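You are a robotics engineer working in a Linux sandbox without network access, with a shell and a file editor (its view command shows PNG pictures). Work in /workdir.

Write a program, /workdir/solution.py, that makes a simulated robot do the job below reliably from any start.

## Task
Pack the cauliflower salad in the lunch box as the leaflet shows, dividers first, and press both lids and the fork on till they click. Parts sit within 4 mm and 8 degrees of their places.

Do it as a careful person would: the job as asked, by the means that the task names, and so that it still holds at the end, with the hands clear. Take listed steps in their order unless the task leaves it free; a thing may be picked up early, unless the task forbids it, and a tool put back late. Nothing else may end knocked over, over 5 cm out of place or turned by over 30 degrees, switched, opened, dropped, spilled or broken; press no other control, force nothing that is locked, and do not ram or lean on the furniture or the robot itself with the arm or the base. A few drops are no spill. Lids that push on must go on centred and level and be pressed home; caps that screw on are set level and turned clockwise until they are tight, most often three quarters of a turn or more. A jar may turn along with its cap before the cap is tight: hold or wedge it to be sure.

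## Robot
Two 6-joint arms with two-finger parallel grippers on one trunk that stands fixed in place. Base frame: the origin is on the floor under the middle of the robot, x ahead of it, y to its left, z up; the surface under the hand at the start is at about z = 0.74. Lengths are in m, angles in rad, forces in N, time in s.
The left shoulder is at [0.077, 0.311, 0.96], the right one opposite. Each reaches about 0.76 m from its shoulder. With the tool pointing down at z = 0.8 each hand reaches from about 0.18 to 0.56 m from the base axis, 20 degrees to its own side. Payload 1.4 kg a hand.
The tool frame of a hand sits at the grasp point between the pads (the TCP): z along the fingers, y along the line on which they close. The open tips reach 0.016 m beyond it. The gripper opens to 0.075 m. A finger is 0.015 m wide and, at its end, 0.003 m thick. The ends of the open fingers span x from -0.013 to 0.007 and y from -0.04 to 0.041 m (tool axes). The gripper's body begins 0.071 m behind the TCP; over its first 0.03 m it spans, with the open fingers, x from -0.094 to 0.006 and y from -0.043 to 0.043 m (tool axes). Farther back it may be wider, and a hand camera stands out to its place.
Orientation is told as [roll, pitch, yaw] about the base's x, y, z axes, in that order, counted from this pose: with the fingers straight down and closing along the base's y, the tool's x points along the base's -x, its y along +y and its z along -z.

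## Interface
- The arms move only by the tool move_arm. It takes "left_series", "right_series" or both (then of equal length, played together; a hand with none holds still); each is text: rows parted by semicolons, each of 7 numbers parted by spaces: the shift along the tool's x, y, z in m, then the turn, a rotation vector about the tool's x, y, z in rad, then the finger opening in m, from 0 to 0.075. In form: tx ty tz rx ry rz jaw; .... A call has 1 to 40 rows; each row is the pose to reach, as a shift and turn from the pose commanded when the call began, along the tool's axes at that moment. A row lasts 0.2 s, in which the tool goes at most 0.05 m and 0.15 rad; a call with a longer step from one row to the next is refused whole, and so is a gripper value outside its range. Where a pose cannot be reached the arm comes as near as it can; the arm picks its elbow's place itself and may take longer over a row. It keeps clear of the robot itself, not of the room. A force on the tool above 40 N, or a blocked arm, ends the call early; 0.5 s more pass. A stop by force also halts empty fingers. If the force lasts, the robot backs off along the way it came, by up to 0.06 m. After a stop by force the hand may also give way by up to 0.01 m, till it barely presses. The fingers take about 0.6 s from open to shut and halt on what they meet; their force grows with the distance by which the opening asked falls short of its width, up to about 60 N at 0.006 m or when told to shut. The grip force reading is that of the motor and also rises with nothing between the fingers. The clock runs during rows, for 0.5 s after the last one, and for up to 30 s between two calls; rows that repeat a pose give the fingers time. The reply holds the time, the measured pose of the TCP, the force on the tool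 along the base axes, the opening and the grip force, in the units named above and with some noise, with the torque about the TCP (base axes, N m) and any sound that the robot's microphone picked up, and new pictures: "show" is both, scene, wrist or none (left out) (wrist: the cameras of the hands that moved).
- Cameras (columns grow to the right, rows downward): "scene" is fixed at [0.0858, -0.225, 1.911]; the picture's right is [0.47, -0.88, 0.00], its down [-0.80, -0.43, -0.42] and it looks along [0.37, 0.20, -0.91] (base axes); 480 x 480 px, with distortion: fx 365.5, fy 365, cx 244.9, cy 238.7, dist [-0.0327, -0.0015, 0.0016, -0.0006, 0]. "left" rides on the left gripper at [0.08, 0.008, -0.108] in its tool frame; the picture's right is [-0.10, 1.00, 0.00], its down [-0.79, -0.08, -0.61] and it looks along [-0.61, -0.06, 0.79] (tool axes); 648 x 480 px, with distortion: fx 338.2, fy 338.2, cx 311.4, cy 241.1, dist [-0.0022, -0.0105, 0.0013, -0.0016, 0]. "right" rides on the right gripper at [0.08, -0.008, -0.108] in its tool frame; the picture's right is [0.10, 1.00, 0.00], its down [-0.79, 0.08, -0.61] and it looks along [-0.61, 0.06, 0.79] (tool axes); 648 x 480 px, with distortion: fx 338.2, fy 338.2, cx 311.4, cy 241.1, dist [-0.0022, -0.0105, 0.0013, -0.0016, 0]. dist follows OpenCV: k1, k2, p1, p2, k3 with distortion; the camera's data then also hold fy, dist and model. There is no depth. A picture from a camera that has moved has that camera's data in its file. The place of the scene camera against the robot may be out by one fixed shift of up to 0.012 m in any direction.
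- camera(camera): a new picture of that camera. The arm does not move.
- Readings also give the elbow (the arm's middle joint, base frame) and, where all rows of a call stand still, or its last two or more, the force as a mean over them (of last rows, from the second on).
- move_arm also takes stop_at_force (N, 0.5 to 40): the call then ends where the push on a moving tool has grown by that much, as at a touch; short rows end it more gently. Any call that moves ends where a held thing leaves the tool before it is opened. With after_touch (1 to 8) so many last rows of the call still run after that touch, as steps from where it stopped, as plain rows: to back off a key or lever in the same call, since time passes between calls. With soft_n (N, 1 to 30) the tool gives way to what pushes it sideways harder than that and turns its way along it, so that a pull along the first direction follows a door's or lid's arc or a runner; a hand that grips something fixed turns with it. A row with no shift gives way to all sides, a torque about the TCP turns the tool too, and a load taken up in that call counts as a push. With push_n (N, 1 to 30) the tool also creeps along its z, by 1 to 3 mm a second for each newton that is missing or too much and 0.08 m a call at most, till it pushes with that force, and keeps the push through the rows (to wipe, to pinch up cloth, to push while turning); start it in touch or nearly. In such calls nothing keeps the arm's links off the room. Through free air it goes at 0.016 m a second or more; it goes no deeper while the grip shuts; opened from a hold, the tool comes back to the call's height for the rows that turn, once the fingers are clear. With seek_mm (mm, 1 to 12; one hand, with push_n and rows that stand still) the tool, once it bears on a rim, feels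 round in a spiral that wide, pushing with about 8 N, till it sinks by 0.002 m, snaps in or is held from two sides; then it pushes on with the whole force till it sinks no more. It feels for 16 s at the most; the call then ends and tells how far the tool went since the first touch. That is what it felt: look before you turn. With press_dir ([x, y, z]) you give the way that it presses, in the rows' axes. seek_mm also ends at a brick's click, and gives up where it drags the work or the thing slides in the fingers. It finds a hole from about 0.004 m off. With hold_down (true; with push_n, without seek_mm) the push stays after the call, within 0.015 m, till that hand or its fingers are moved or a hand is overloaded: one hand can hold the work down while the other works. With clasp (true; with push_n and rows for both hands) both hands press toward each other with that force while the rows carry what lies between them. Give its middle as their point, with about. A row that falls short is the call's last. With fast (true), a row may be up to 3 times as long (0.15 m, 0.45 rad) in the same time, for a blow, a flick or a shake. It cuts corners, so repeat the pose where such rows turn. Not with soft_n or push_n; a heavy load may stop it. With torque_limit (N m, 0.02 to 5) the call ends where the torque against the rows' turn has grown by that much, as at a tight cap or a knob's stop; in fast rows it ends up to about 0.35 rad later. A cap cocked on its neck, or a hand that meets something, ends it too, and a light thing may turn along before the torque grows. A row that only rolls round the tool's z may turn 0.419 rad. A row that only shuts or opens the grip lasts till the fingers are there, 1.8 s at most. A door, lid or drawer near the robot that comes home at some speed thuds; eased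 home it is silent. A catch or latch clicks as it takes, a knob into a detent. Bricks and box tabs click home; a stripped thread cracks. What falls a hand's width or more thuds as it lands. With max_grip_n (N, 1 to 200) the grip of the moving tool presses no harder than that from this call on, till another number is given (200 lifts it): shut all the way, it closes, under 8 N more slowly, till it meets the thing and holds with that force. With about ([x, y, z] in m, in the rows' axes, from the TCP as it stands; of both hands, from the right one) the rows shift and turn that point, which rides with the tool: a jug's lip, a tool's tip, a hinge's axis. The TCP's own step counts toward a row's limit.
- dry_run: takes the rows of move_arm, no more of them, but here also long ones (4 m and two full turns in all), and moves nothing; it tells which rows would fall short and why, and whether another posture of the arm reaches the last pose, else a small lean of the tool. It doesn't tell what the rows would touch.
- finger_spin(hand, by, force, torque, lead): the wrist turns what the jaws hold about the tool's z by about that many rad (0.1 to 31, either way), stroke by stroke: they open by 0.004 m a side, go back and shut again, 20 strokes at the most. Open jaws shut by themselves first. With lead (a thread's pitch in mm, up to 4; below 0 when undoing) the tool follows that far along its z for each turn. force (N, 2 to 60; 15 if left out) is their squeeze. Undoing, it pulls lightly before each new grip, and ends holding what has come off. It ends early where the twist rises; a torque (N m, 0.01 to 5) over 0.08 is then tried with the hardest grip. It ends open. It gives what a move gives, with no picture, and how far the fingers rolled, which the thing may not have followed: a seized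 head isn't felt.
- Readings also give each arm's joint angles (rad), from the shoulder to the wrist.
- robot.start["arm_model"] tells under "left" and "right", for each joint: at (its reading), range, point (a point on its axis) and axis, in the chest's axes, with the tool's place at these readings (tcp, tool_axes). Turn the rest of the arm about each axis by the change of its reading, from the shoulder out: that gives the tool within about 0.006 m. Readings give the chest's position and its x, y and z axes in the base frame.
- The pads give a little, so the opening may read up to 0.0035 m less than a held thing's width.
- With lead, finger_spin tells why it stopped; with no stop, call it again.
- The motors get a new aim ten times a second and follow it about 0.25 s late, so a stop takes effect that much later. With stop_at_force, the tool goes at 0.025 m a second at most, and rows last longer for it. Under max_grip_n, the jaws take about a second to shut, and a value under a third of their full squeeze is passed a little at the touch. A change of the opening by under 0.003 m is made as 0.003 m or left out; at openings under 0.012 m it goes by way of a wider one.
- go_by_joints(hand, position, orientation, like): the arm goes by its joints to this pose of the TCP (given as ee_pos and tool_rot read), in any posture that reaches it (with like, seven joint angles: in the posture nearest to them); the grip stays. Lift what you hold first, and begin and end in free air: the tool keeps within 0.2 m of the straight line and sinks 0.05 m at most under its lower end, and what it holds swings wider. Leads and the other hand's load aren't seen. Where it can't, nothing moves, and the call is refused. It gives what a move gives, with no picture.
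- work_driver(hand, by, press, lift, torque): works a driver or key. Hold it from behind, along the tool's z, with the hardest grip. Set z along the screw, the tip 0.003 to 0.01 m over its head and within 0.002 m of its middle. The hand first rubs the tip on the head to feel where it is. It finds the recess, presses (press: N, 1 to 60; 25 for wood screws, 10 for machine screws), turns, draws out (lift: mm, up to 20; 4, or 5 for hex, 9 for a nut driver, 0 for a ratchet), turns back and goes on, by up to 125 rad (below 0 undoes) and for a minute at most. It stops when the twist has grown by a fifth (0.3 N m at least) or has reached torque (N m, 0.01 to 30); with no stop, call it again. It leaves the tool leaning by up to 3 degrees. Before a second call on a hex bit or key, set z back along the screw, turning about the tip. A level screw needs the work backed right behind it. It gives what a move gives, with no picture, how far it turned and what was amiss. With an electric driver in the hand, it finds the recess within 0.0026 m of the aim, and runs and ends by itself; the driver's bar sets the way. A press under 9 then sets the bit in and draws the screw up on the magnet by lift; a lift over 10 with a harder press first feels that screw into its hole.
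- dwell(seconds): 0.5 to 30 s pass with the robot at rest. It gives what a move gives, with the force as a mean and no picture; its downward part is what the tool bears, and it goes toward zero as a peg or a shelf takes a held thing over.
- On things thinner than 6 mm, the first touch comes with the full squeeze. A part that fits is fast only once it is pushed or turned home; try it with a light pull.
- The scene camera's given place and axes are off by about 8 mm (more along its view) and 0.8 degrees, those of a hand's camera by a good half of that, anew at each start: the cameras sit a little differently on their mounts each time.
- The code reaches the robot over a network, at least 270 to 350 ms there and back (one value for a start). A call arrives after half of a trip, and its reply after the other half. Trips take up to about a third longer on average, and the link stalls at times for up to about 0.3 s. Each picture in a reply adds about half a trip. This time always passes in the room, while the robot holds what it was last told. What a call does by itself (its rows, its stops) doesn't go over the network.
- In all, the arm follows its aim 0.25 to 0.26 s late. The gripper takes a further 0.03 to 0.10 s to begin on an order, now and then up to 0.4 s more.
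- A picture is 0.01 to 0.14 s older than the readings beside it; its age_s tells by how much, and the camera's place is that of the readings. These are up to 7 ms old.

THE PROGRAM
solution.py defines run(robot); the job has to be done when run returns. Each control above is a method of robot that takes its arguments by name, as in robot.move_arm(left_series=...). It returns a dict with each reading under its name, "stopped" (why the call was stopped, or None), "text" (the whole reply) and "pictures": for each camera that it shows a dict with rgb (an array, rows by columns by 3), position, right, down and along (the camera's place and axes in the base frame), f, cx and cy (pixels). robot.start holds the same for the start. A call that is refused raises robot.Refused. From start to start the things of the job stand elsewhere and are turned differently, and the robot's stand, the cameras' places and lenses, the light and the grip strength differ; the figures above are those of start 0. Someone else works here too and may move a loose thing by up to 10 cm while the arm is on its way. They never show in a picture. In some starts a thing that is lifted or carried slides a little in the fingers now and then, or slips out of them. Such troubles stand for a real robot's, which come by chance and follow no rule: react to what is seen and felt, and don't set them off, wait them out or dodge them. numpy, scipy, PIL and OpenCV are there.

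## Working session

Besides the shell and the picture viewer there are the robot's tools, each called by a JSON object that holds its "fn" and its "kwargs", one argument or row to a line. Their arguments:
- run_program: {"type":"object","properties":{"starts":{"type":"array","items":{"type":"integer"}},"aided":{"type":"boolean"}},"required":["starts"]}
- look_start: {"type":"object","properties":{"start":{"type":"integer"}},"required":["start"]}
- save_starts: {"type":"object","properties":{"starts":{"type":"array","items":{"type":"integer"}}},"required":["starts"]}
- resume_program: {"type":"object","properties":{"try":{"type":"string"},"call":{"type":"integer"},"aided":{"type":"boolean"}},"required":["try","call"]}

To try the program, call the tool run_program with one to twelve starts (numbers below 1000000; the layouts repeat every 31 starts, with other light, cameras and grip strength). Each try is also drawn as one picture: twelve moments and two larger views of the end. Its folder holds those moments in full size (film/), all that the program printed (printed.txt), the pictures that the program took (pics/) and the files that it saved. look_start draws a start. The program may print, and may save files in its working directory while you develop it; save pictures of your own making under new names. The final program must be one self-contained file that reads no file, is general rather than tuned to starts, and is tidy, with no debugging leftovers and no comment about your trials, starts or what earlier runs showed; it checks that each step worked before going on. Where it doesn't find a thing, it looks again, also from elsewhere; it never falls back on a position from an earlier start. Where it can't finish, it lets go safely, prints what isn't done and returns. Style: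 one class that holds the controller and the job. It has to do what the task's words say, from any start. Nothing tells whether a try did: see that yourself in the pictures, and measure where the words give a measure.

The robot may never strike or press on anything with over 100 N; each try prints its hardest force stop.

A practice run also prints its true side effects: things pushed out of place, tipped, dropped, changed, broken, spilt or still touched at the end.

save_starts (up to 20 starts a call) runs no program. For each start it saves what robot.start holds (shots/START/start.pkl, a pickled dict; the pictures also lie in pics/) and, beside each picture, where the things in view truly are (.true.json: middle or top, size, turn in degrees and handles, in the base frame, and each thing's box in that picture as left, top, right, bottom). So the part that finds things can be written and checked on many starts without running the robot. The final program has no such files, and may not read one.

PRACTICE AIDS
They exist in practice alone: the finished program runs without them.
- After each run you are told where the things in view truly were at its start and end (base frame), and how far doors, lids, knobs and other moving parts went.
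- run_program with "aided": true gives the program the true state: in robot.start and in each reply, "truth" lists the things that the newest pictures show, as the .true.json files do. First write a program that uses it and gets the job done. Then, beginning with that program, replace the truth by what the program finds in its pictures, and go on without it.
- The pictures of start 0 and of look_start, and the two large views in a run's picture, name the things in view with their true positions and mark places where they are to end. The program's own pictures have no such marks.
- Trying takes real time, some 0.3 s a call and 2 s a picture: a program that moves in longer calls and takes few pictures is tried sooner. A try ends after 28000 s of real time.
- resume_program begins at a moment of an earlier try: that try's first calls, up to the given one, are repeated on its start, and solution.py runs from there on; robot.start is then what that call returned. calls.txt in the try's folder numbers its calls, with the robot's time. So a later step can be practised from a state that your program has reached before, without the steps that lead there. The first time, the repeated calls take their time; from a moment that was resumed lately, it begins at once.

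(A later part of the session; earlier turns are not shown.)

View /workdir/dev/a.png

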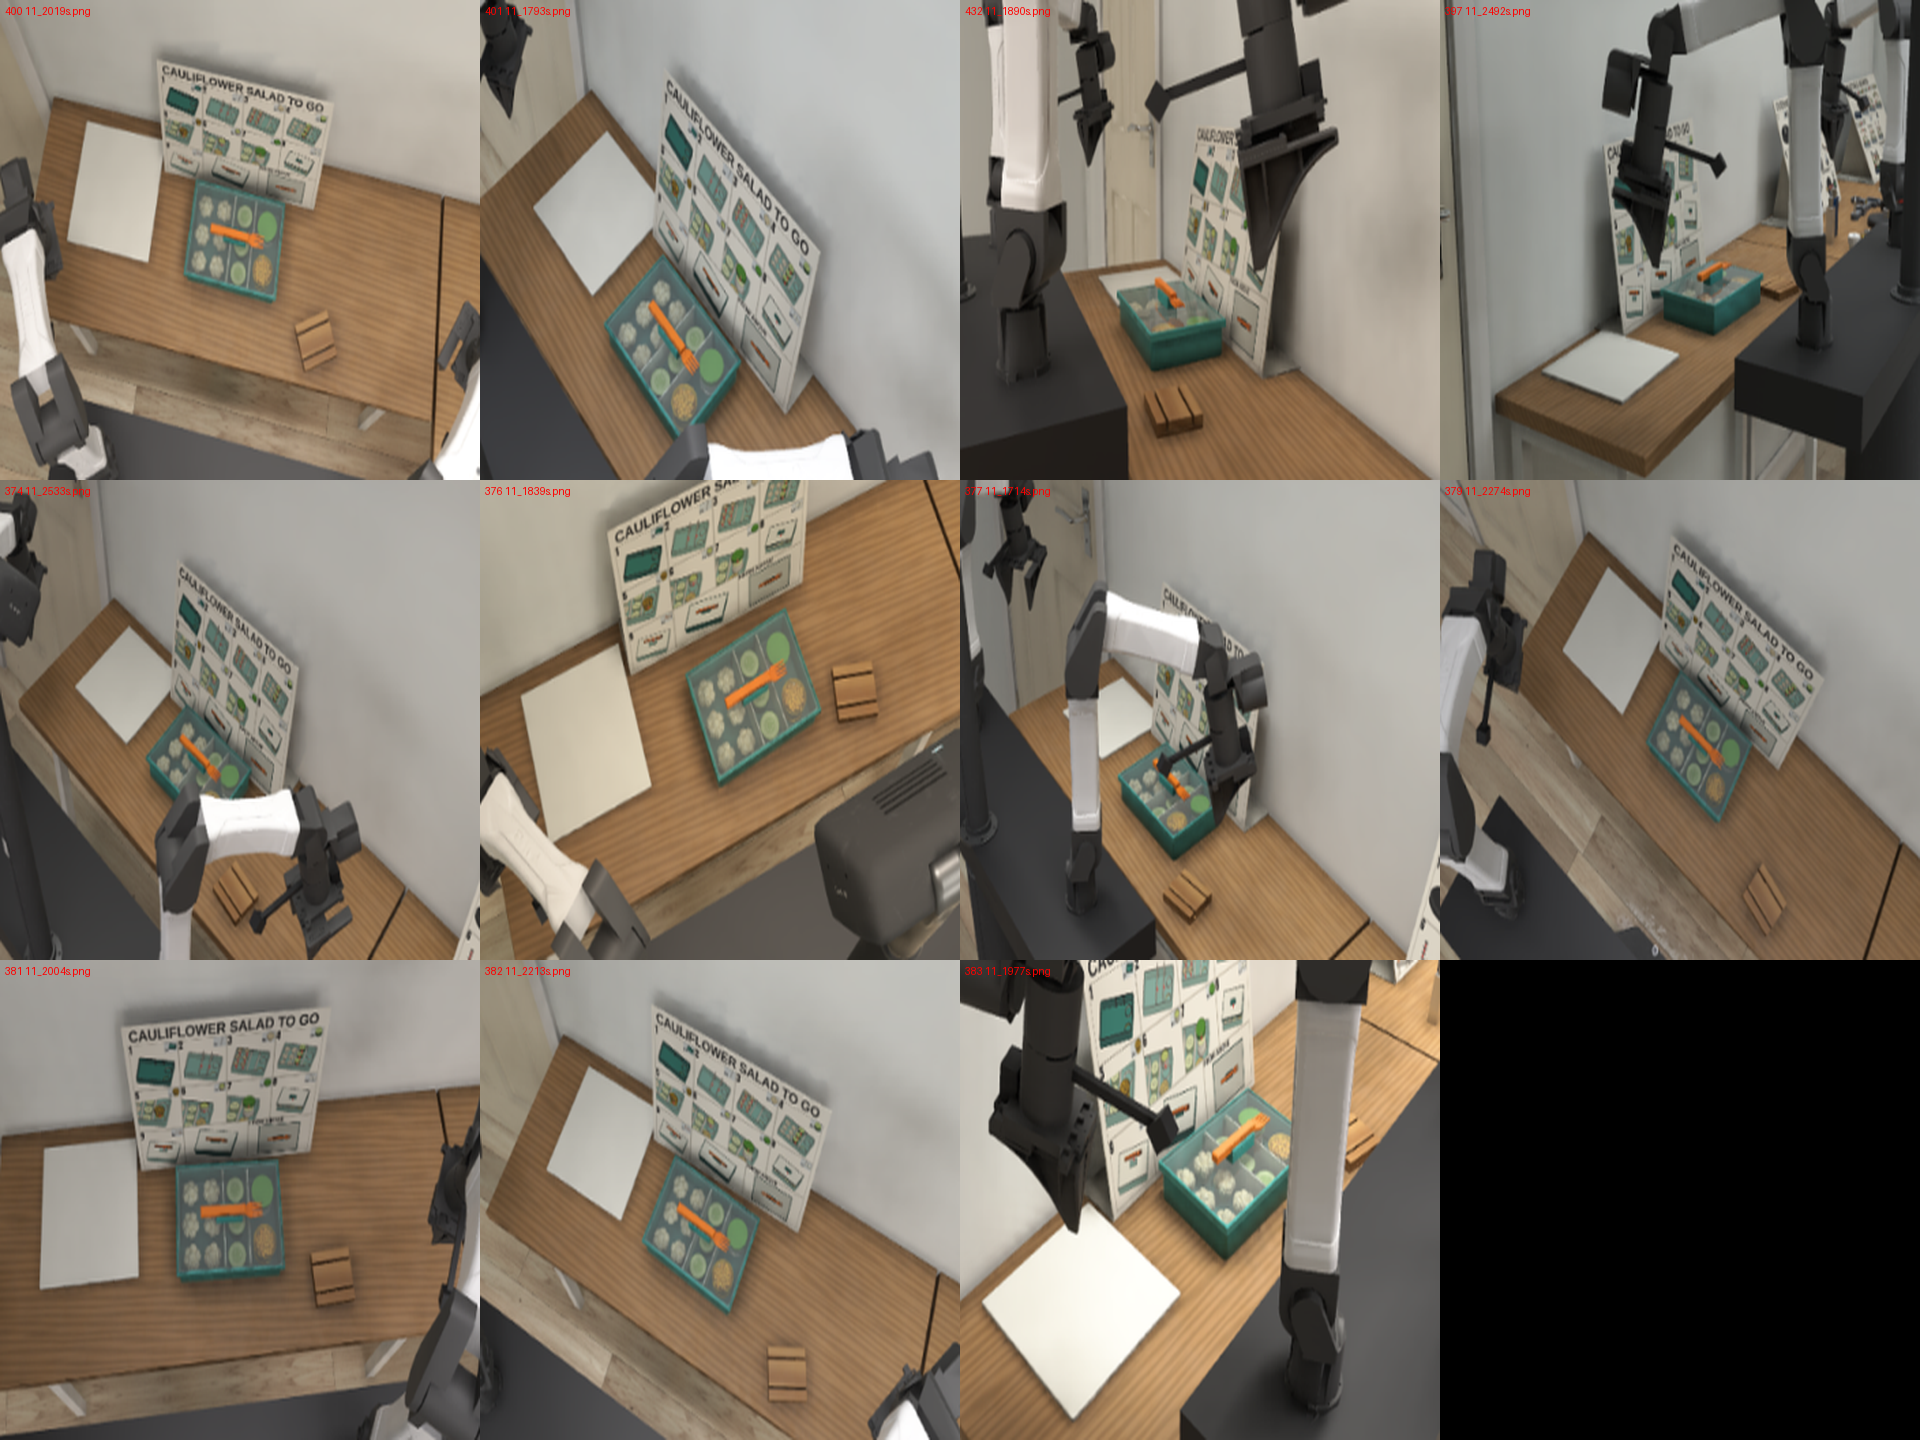

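```bash
cd /workdir; cmp solution.py dev/final_v4.py && echo same; for s in 400 401 432 397 373 374 376 377 379 381 382 383; do d=runs/073_start$s; echo "== $s: calls $(wc -l < $d/calls.txt) dwell $(grep -c dwell $d/calls.txt) gbj $(grep -c go_by_joints $d/calls.txt)"; cat $d/printed.txt; done; ls dev | head -100
```

```text
same
== 400: calls 830 dwell 1 gbj 1
The lunch box is packed and shut, with the fork on it.
== 401: calls 728 dwell 0 gbj 0
The lunch box is packed and shut, with the fork on it.
== 432: calls 762 dwell 0 gbj 0
The lunch box is packed and shut, with the fork on it.
== 397: calls 1000 dwell 0 gbj 0
The lunch box is packed and shut, with the fork on it.
== 373: calls 460 dwell 1 gbj 1
Stopped: a floret was not found
Not done: floret, cucumber chunk, corn cup, dressing pot, dressing pot lid, lunch box lid, fork
== 374: calls 1067 dwell 1 gbj 1
The lunch box is packed and shut, with the fork on it.
== 376: calls 720 dwell 1 gbj 1
The lunch box is packed and shut, with the fork on it.
== 377: calls 690 dwell 0 gbj 0
The lunch box is packed and shut, with the fork on it.
== 379: calls 975 dwell 0 gbj 0
The lunch box is packed and shut, with the fork on it.
== 381: calls 809 dwell 1 gbj 1
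The lunch box is packed and shut, with the fork on it.
== 382: calls 913 dwell 1 gbj 1
The lunch box is packed and shut, with the fork on it.
== 383: calls 763 dwell 1 gbj 1
The lunch box is packed and shut, with the fork on it.
__pycache__
a.png
b.png
ba0.02.pkl
ba1e-05.pkl
brief.sh
build.py
cal9.py
collect.py
cupck.pkl
data.py
devrun.py
e2.py
e_.py
e_m.py
ed.py
ends.py
errsets.pkl
final.py
final_v1.py
final_v2.py
final_v3a.py
final_v3b.py
final_v4.py
harness.py
job.py
job_before.py
job_before_wrap.py
job_old.py
kin0.py
lagdata.py
layouts.json
leaf.py
leaf2.py
leaf3.py
leaf4.py
leafplane.pkl
lib.py
mk.sh
o1.txt
o2.txt
offers.pkl
pics.py
plain.py
plot.py
poses0.pkl
poses1.pkl
rp.py
s1.py
s10.py
s100.py
s101.py
s102.py
s103.py
s104.py
s105.py
s106.py
s107.py
s108.py
s109.py
s11.py
s110.py
s111.py
s112.py
s113.py
s114.py
s115.py
s116.py
s117.py
s118.py
s119.py
s12.py
s120.py
s121.py
s122.py
s123.py
s124.py
s125.py
s126.py
s127.py
s128.py
s129.py
s13.py
s130.py
s131.py
s132.py
s133.py
s134.py
s135.py
s136.py
s137.py
s138.py
s139.py
s14.py
s140.py
s141.py
s142.py
s15.py
s150.py
s151.py
```

```bash
cd /workdir/dev; cat mk.sh; ls src 2>/dev/null; wc -l src/* 2>/dev/null; cat ed.py
```

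```text
#!/bin/bash
cd /workdir/dev; cat src/*.py > job.py
a_base.py
b_pics.py
c_things.py
d_ctrl.py
e_find.py
f_plan.py
g_job.py
   315 src/a_base.py
   320 src/b_pics.py
   259 src/c_things.py
   426 src/d_ctrl.py
   234 src/e_find.py
   457 src/f_plan.py
   210 src/g_job.py
  2221 total
def sub(path,old,new,count=1):
    s=open(path).read();assert s.count(old)>=1,(path,old);open(path,'w').write(s.replace(old,new,count))
def between(path,a,b,new):
    s=open(path).read();i=s.index(a);j=s.index(b,i+1) if b else len(s);open(path,'w').write(s[:i]+new+s[j:])
A,B,C,D,E,F,G=['/workdir/dev/src/'+n+'.py' for n in('a_base','b_pics','c_things','d_ctrl','e_find','f_plan','g_job')]
```

```bash
cd /workdir/dev; cat src/e_find.py src/g_job.py
```

```text
    # ------------------------------------------------------------------------------ finding the things

    def find_board(self, views):
        """Finds the cutting board, and by it the table's edges, the leaflet and the wall."""
        x, y = self.box[:2, 3]
        for guess in patches(views, BOARD_FACE, (x - 0.02, y + 0.24), (x + 0.15, y + 0.45), 2):
            found = fit(views, guess, [BOARD_TOP], [0.02, 0.02, 0.002, 0.003, 0.003, 0.02], (40, 25, 12, 6, 4))
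            if found.share > 0.5:
                self.board = level(*found.pose[:2, 3], TABLE, yaw_of(found.pose))
                self.room = ROBOT_BODY + carried(self.board, [BOARD, LEAFLET, WALL])
                return True
        return False

    def ground(self, points):
        """The height of what is under points, and their distance from the step at the board's edge."""
        step = distance(points * (1, 1, 0), solid(shift(z=-1 - TABLE) @ self.board, (*2 * BOARD.half[:2], 2)))
        return TABLE + np.where(step < 0, 2 * BOARD.half[2], BOX_FLOOR * self.in_box(points)), np.abs(step)

    def in_box(self, points, margin=0.0):
        return (np.abs((points - self.box[:3, 3]) @ self.box[:3, :2]) < np.array(BOX_SIZE[:2]) / 2 + margin).all(-1)

    def inland(self, points):
        """How far points lie within the table's edges."""
        spots = points[..., :2] - self.board[:2, 3]
        return np.minimum(spots - TABLE_LOW, TABLE_HIGH - spots).min(-1)

    def at_wall(self, thing):
        return thing.kind.free and distance(middle_of(thing), *carried(self.board, [WALL])) < 0.045

    def covered(self):
        """Whether the lid lies loose on the box and hides it."""
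        return any(not lid.fast and self.in_box(lid.pose[:3, 3], 0.05) and not any(lid is arm.held for arm in self.arms)
                   for lid in self.of_kind(BOX_LID))

    @staticmethod
    def match(kind, guess, views, spread, widths, screens, spots=None):
        """Fits a thing to the views and scores the fit by its outline and by the colours of so many
        spots, or leniently by the first."""
        found = fit(views[:4], guess, kind.parts, spread, widths, screens)
        if kind is POT_LID:
            sides = sorted(found.pose @ rolled(kind.height, 0, np.pi), key=tilt_of)
            found.pose = sides[1] if hollow(views[:4], sides[0]) else sides[0]
        fills = [filling(views, found.pose, area, screens, not spots) for area in kind.inside[:spots or 1]]
        found.fills = fills
        found.score = found.share * float(ramp(found.seen, 0.1, 0.3)) * np.prod(fills)
        found.sure = found.score > 0.5 and min(fills) > 0.85 and tilt_of(found.pose) < 0.06
        return found

    def examine(self, kind, guess, views, screens, lift=0.0):
        """Fits a thing near a rough pose, in each of the ways in which it may lie there, on the ground or
        on something that lifts it."""
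        middle = apply(guess, UP[None] * kind.height / 2)[0]
        views = sorted([view for view in views if in_view(view, middle + UP * kind.height / 2)],
                       key=lambda view: length(view.pose[:3, 3] - middle))
        floor, step = self.ground(middle)
        upright = level(*middle[:2], guess[2, 3] if lift else floor + (0.005 if kind is DIVIDER else 0), yaw_of(guess))
        firm, loose = (0.002, 0.003, 1.0), (0.005, 0.15, 0.94)      # spread in height and tilt, and credit
        tries = [(upright @ level(0, 0, 0, turn), *(loose if lift else firm))
                 for turn in ((0, np.pi) if kind is FORK else (0,))]
        if tilt_of(guess) > 0.06 or guess[2, 3] > upright[2, 3] + 0.004:
            tries.append((guess, *loose))
        at_edge = len(kind.turns) > 2 and step < 0.03
        if at_edge:
            outward = np.round(np.arctan2(*(middle - self.board[:3, 3])[1::-1]) / (np.pi / 2)) * np.pi / 2
            tries += [(level(*middle[:2], 2 * (TABLE + BOARD.half[2]) - floor), *firm),
                      (level(*middle[:2], TABLE + 0.006, outward) @ frame(about(1, 0.25)), 0.005, 0.2, 0.94)]
        spots = 1 if kind is CUCUMBER and self.in_box(middle) else len(kind.inside)     # its skin is too dark there
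        finds = []

        def attempt(pose, rise, tilt, credit):
            spread = [0.01, 0.01, rise, tilt, tilt, max(1e-3 if len(kind.turns) > 2 else 0.1, tilt * (tilt > 0.1))]
            widths = (40, 25, 16, 10, 7, 6) if kind is BOX_LID and credit < 1 else (16, 10, 7, 6)
            found = self.match(kind, pose, views, spread, widths, screens, spots)
            support = self.ground(apply(found.pose, ring(0.008, 0)))[0].max()
            found.score *= 0.6 if at_edge and credit == 1 and abs(found.pose[2, 3] - support) > 0.005 else credit
            finds.append(found)
            return found.score > 0.88

        if not any(attempt(*each) for each in tries):
            best = max(finds, key=lambda found: found.score).pose @ shift(z=kind.height / 2)
            for fall in kind.falls:
                pose = level(*best[:3, 3], yaw_of(best)) @ shift(z=-kind.height / 2) @ fall
                if attempt(pose, 0.003 + lift / 10, 0.15, 0.9) or max(found.score for found in finds) < 0.1:
                    break
        self.last_finds = finds
        return max(finds, key=lambda found: found.score)

    def detect(self, views, middle, extent, least):
        """Adds the missing things that the views show around a point. By the box they may lie on top of something."""
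        low = np.maximum(middle[:2] - extent, self.board[:2, 3] + TABLE_LOW)
        high = np.minimum(middle[:2] + extent, self.board[:2, 3] + TABLE_HIGH)
        self.admit(self.candidates(views, low, high, 0.0), least)
        low, high = np.maximum(low, self.box[:2, 3] - (0.13, 0.17)), np.minimum(high, self.box[:2, 3] + (0.13, 0.17))
        finds = [found for lift in (0.016, 0.032, 0.048, 0.064) for found in self.candidates(views, low, high, lift)]
        self.admit(finds, max(least, 0.45))

    def candidates(self, views, low, high, lift):
        """Fits of the missing kinds of things within these bounds. Those that have misled before count less."""
        screens, finds = self.screens(), []
        for kind in filter(self.missing, STEPS) if (high - low > 0.01).all() else ():
            count, first = len(kind.places), len(finds)
            for rank, guess in enumerate(patches(views, kind.face, low, high, 3 * count + 7, lift)):
                if rank >= count + 5 and (lift or sum(found.score > 0.5 for found in finds[first:]) >= count):
                    break
                if all(distance(guess[:3, 3] + 0.02 * UP, decoy) > 0.01 for decoy in carried(self.board, kind.decoys)):
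                    found = self.examine(kind, guess, views, screens, lift)
                    found.kind = kind
                    found.score *= 0.6 ** sum(other is kind and length(place - found.pose[:3, 3]) < 0.03
                                              for other, place in self.refuted)
                    finds.append(found)
        self.all_finds = finds
        return finds

    def admit(self, finds, least):
        """Takes the best of the fits for things, unless they lie within something else. Against the white
        wall a fit is never sure."""
        for found in sorted(finds, key=lambda found: (found.kind is not BOX_LID, -found.score)):
            kind, foot = found.kind, found.pose[:3, 3]
            thing = Record(kind=kind, pose=found.pose, sure=found.sure, place=None, fast=False, doubted=False, tries=0)
            clash = (any(length(middle_of(thing) - middle_of(other)) < 0.025 for other in self.things)
                     or kind is DIVIDER and nearest(foot[None], self.solids(None, "bodies"), 0.01)[0] < 0
                     or kind is BOX_LID and self.in_box(foot, 0.06) and foot[2] < TABLE + 0.015)
            if found.score > least and not clash and self.missing(kind):
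                thing.sure &= not self.at_wall(thing)
                self.things.append(thing)

    def of_kind(self, kind):
        return [thing for thing in self.things if thing.kind is kind]

    def missing(self, kind):
        return len(kind.places) - len(self.of_kind(kind))

    def survey(self):
        """Looks over the whole table, from other sides too as long as something is missing."""
        kept = [thing for thing in self.things if thing.place is not None]
        for turn, lean, ahead in ((0, 0.1, 0), (0.6, 0.25, 0.04), (-0.6, 0.0, -0.03)):
            views = []
            for arm, targets in ((self.left, ((-0.12, 0.1), (0.1, 0.2), (0.1, 0.44), (-0.1, 0.48), (-0.1, 0.27))),
                                 (self.right, ((0.06, -0.35), (-0.11, -0.3), (-0.13, -0.05), (0.02, -0.03)))):
                for x, y in targets:
                    views.append(self.look_at(arm, self.box[:3, 3] + (x + ahead, y, 0), 0.28, lean, turn))
            views = [view for view in views if view]
            if self.board is not None or self.find_board(views):
                self.things = kept
                self.detect(views, self.box[:3, 3], 1.0, 0.3)
                if not any(self.missing(kind) for kind in STEPS):
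                    return
                kept = [thing for thing in self.things if thing.sure or thing.place is not None]
        if self.board is None:
            raise RuntimeError("the cutting board was not found")

    def follow_box(self, view):
        """Takes the box to be where this view shows it, with all that is in it. Tells whether it is shown."""
        if self.covered():
            return False
        guess = level(*self.box[:2, 3], TABLE, yaw_of(self.box))
        lid = next((thing for thing in self.of_kind(BOX_LID) if thing.fast), None)
        if view.arm.held and view.arm.held.kind is BOX_LID:
            view = cleared(view)
        slots = [FILLED_SLOTS[thing.place] for thing in self.of_kind(DIVIDER) if thing.fast]
        found = fit([view], guess, SHUT_BOX if lid else [BOX_SHELL] + BOX_RINGS + slots,
                    [0.002, 0.002, 0.0008, 0.003, 0.003, 0.01], (14, 8, 4, 3), self.solids(lid, "screens"))
        self.last_box = found
        if found.share < 0.4 or found.visible < 24:
            return False
        self.move_box(found.pose)
        return True

    def move_box(self, pose):
        for thing in self.things:
            if self.in_box(middle_of(thing)) and not any(thing is arm.held for arm in self.arms):
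                thing.pose = pose @ inverse(self.box) @ thing.pose
        self.box = pose

    def recover_box(self, arm):
        """Finds the box anew from farther off."""
        for turn, lean in ((0, 0.1), (0.5, 0.3), (-0.5, 0.0)):
            view = self.look_at(arm, self.box[:3, 3], 0.3, lean, turn)
            found = view and not self.follow_box(view) and self.find_box(view)
            if found:
                self.move_box(level(*found.pose[:2, 3], TABLE, yaw_of(found.pose)))
            if view and self.follow_box(view):
                return
        raise RuntimeError("the lunch box was lost from sight")

    def confirm(self, thing, views, tilt=0.003):
        """Corrects the pose of a thing by views that should show it. Tells whether they do."""
        tilt = max(tilt, 0.05 * (tilt_of(thing.pose) > 0.06))
        spread = [0.006, 0.006, 0.0015 + 0.01 * tilt, tilt, tilt, 1e-3 if len(thing.kind.turns) > 2 else 0.05]
        found = self.match(thing.kind, thing.pose, views, spread, (20, 12, 6, 4), self.screens(thing))
        self.last_confirm = found
        if found.score > 0.25:
            thing.pose = found.pose
        return found.score > 0.25

    def look_around(self, point):
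        """Close views of a place from three sides. In the box they are steep, and lined up on the box."""
        arm = min(self.arms, key=lambda arm: length(point - SHOULDER[arm.side]))
        boxed, views = self.in_box(point) and not self.covered(), []
        for turn, lean in ((-0.7, 0.1), (0.0, -0.1), (0.7, 0.1)) if boxed else ((-0.9, 0.6), (0.0, 0.1), (0.9, 0.6)):
            view = self.look_at(arm, point, 0.21, lean, turn)
            if view and (not boxed or self.follow_box(view)):
                view.box = self.box
                views.append(view)
        for view in views:
            view.pose = self.box @ inverse(view.box) @ view.pose
        if boxed and not views:
            self.recover_box(arm)
        return views

    def study(self, thing):
        """Looks closely at a thing that was not seen well. If it is not plainly there, a better fit is
        sought around it, and if it is gone, over the whole table."""
        middle = middle_of(thing)
        views = self.look_around(middle)
        found = self.examine(thing.kind, thing.pose, views, self.screens(thing))
        self.things = [other for other in self.things if other is not thing]
        if found.score < 0.3 and thing.doubted:
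            self.refuted.append((thing.kind, thing.pose[:3, 3]))
        if found.score < 0.7:
            self.detect(views, middle, 0.11, max(0.5, found.score + 0.1))
        if self.missing(thing.kind) and found.score > 0.3:
            thing.pose, thing.sure = found.pose, True
            self.things.append(thing)
            return
        if self.missing(thing.kind):
            self.survey()
        for other in self.of_kind(thing.kind):
            away = length(middle_of(other) - middle)
            if away < 0.06 and other.place is None:
                other.tries = max(other.tries, thing.tries)
            if away < 0.01:
                other.sure = other.doubted = True

    # ------------------------------------------------------------------------------ the job

    def misplacement(self, thing, index):
        """How far a thing is from a place, as a share of the 4 mm and 8 degrees that are allowed.
        A divider is judged by its ends, which have to be between the ribs."""
        kind = thing.kind
        gap = inverse(self.seat(kind, index)) @ thing.pose
        turns = np.abs((yaw_of(gap) - np.array(kind.turns) + np.pi) % (2 * np.pi) - np.pi)
        turn = 0 if len(turns) > 2 else turns.min()
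        x, y, z = apply(gap, UP[None] * kind.height / 2)[0]
        away = abs(y) + turn * PLATE_BODY.half[0] if kind is DIVIDER else np.hypot(x, y)
        return max(away / 0.004, (z - kind.height / 2) / 0.005, np.hypot(tilt_of(gap), turn) / np.radians(8))

    def next_move(self, kind):
        """The thing to be packed next and the number of its place. What lies amiss in the box comes
        first, and places at the walls come before those in the middle."""
        own = self.of_kind(kind)
        free = [i for i in range(len(kind.places)) if i not in [thing.place for thing in own]]
        loose = [thing for thing in own if thing.place is None]
        moves = [(thing, i) for thing in loose if self.in_box(middle_of(thing)) for i in free]
        if moves:
            return min(moves, key=lambda move: (kind.places[move[1]][0, 3] == 0,
                                                length(self.seat(kind, move[1])[:3, 3] - middle_of(move[0]))))
        return min(loose, key=lambda thing: thing.tries + length(middle_of(thing) - self.box[:3, 3])), free[0]

    def advance(self, thing, index):
        """Brings a thing one step nearer to its place: by a push if that is enough, else in the fingers."""
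        kind, boxed, self.clicked = thing.kind, self.in_box(middle_of(thing)), False
        amiss = self.misplacement(thing, index)
        if not kind.press and amiss < self.allowance(thing):
            thing.place, thing.fast = index, kind is DIVIDER
            return
        leg = self.plan(thing, index)
        pushable = kind is CUCUMBER and boxed and tilt_of(thing.pose) < 0.06
        if pushable and (not leg or amiss < 4 and thing.tries < 8) and self.slide(thing, index, self.side_strokes):
            return
        if leg:
            self.carry(thing, index, leg)
        elif kind.press and amiss < 1.2:
            self.fasten(thing, index)
        elif kind.free and amiss < 0.9:     # within the tolerance, and there is no sure way to do better
            thing.place, thing.tries = index, max(thing.tries, 5)
        else:
            if boxed and kind.free:
                self.free_in_box(thing, index)
            elif not boxed and thing.tries:
                self.free_on_table(thing, index)
            thing.sure, thing.tries = False, thing.tries + 1

    def make_room(self, zone, things):
        """Goes one step toward clearing a zone of these things. Tells whether there was one to go."""
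        for thing in within(zone, things):
            if not thing.sure:
                self.study(thing)
                return True
            leg = self.plan(thing, None, [zone])
            if leg:
                thing.place = None
                self.carry(thing, None, leg)
                return True
        return False

    def free_in_box(self, thing, index):
        """Helps the fingers to get at food in the box. A neighbour is taken out again, or the food is
        drawn into the open, which may tip an upright floret and is a last resort for that."""
        if thing.kind is CUCUMBER and thing.tries % 10 < 8 and self.slide(thing, index, self.top_strokes):
            return
        others = [other for other in self.of_kind(thing.kind) if other is not thing and self.in_box(middle_of(other))]
        if not self.make_room(zone_of(thing, 0.06), others) and (has_fallen(thing) or thing.tries > 4):
            self.slide(thing, index, self.top_strokes)

    def free_on_table(self, thing, index):
        """Helps the fingers to get at a thing on the table. The neighbours are set aside, first the close
        ones, and if there are none, a low thing is drawn into the open."""
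        others = [other for other in self.things if other is not thing and other.place is None]
        low = thing.kind in (CUCUMBER, POT_LID, FORK) or thing.kind is FLORET and has_fallen(thing)
        if not self.make_room(zone_of(thing, min(0.05 + 0.02 * thing.tries, 0.16)), others) and low:
            self.slide(thing, index, self.top_strokes)

    def deliver(self, arm, spot, index):
        """Tries more than one way of setting the held thing down. Tells whether one worked."""
        kind, grip = arm.held.kind, arm.grip
        for tries in range(1 if spot is not None else 7 if kind is DIVIDER else 2):
            if tries and kind is DIVIDER:
                self.follow_box(self.look(arm))
                arm.grip = grip
                self.straighten(arm)
            if arm.held and self.put(arm, spot, index):
                return True
            if not arm.held:
                break
        return False

    def carry(self, thing, index, leg):
        """Carries a thing along one leg, and checks how it has come to rest."""
        kind, boxed, askew = thing.kind, self.in_box(middle_of(thing)), self.askew(thing)
        meant = thing.pose @ leg.turn @ leg.hold
        picked = self.pick(thing, leg)
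        thing.tries += bool(boxed or not picked)
        if not picked:
            self.shunned.append(meant)
            return
        arm = leg.arm
        if not self.deliver(arm, leg.spot, index):
            thing.tries += 1
            if arm.held:
                self.let_go(arm)
        elif leg.spot is not None:
            thing.sure = not askew and self.confirm(thing, [self.look(arm)])
        elif kind.press:
            self.fasten(thing, index)
        else:
            view, thing.place = self.look(arm), index
            if not (self.follow_box(view) and self.confirm(thing, [view]) and self.misplacement(thing, index) < 0.6):
                self.inspect([thing])
            if kind is DIVIDER and thing.place is not None:
                thing.fast, thing.pose = True, self.seat(kind, index)

    def fasten(self, thing, index):
        """Presses home a thing that lies on its place, unless it has clicked already."""
        thing.place = index
        if not self.clicked and (thing.kind is not FORK or self.inspect([thing])):
            self.press(thing)
        if self.clicked:
            thing.fast, thing.sure, thing.pose = True, True, self.seat(thing.kind, index)
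        else:
            thing.place, thing.sure = None, False

    @staticmethod
    def allowance(thing):
        """The misplacement that passes. It leaves room for errors of measurement, less after each try."""
        return min(0.72 + 0.04 * thing.tries, 1.0)

    def inspect(self, things):
        """Measures packed things from three sides; those that are amiss count as loose again."""
        views = self.look_around(np.mean([middle_of(thing) for thing in things], 0))
        for thing in things:
            thing.sure = self.confirm(thing, views, 0.03)
            if thing.sure and thing.kind in (FLORET, FORK):     # one that has fallen over looks much the same
                pose = self.examine(thing.kind, thing.pose, views, self.screens(thing)).pose
                if tilt_of(pose) > (0.5 if thing.kind is FLORET else min(0.3 + 0.1 * thing.tries, 0.8)):
                    thing.pose = pose
            if not thing.sure or self.misplacement(thing, thing.place) > self.allowance(thing):
                thing.place = None
        return all(thing.place is not None for thing in things)

    def pack(self, kind):
        for _ in range(10 * len(kind.places) + 30):
            own = self.of_kind(kind)
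            doubtful = [thing for thing in self.things
                        if not thing.sure and (thing.kind is kind or self.in_box(middle_of(thing)))]
            if self.missing(kind) and all(thing.place is not None for thing in own):
                self.survey()
                if self.missing(kind):
                    raise RuntimeError(f"a {kind.name} was not found")
            elif doubtful:
                self.study(doubtful[0])
            elif any(thing.place is None for thing in own):
                self.advance(*self.next_move(kind))
            elif not kind.free or self.inspect(own):
                return
        raise RuntimeError(f"a {kind.name} is not in its place")

    def bring_box_near(self):
        """Draws the box nearer if it stands at the end of the arms' reach, but not so far that it is out
        of its place. What lies in the way is set aside first."""
        allowed = 0.04
        for _ in range(8):
            way = min(self.box[0, 3] - FARTHEST_BOX, allowed)
            if way < 0.01:
                break
            zone = solid(self.box @ shift(x=-way, z=-0.007), np.add(BOX_SIZE, 0.014))
            hindering = within(zone, self.things)
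            if not hindering:
                allowed -= self.pull_box(way)
            elif not self.make_room(zone, hindering):
                self.study(hindering[0])

    def prepare(self):
        self.locate_box()
        for arm in (self.right, self.left):
            self.calibrate(arm)
        self.sightings = []
        self.survey()
        self.bring_box_near()

    def review(self):
        """Measures the loose food once more before the lid shuts it in, and repacks what has shifted."""
        for kind in (FLORET, CUCUMBER):
            for thing in self.of_kind(kind):
                thing.tries = max(thing.tries, 2)
            self.pack(kind)

    def work(self):
        try:
            self.prepare()
            for kind in STEPS:
                if kind is BOX_LID:
                    self.review()
                self.pack(kind)
        except (RuntimeError, ValueError, IndexError, cv2.error, self.robot.Refused) as trouble:
            print("Stopped:", trouble)
        for arm in self.arms:
            if arm.held:
                self.let_go(arm)
            self.park(arm)
        undone = [kind.name for kind in STEPS
                  if sum(thing.place is not None for thing in self.of_kind(kind)) < len(kind.places)]
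        print("Not done: " + ", ".join(undone) if undone else "The lunch box is packed and shut, with the fork on it.")
```

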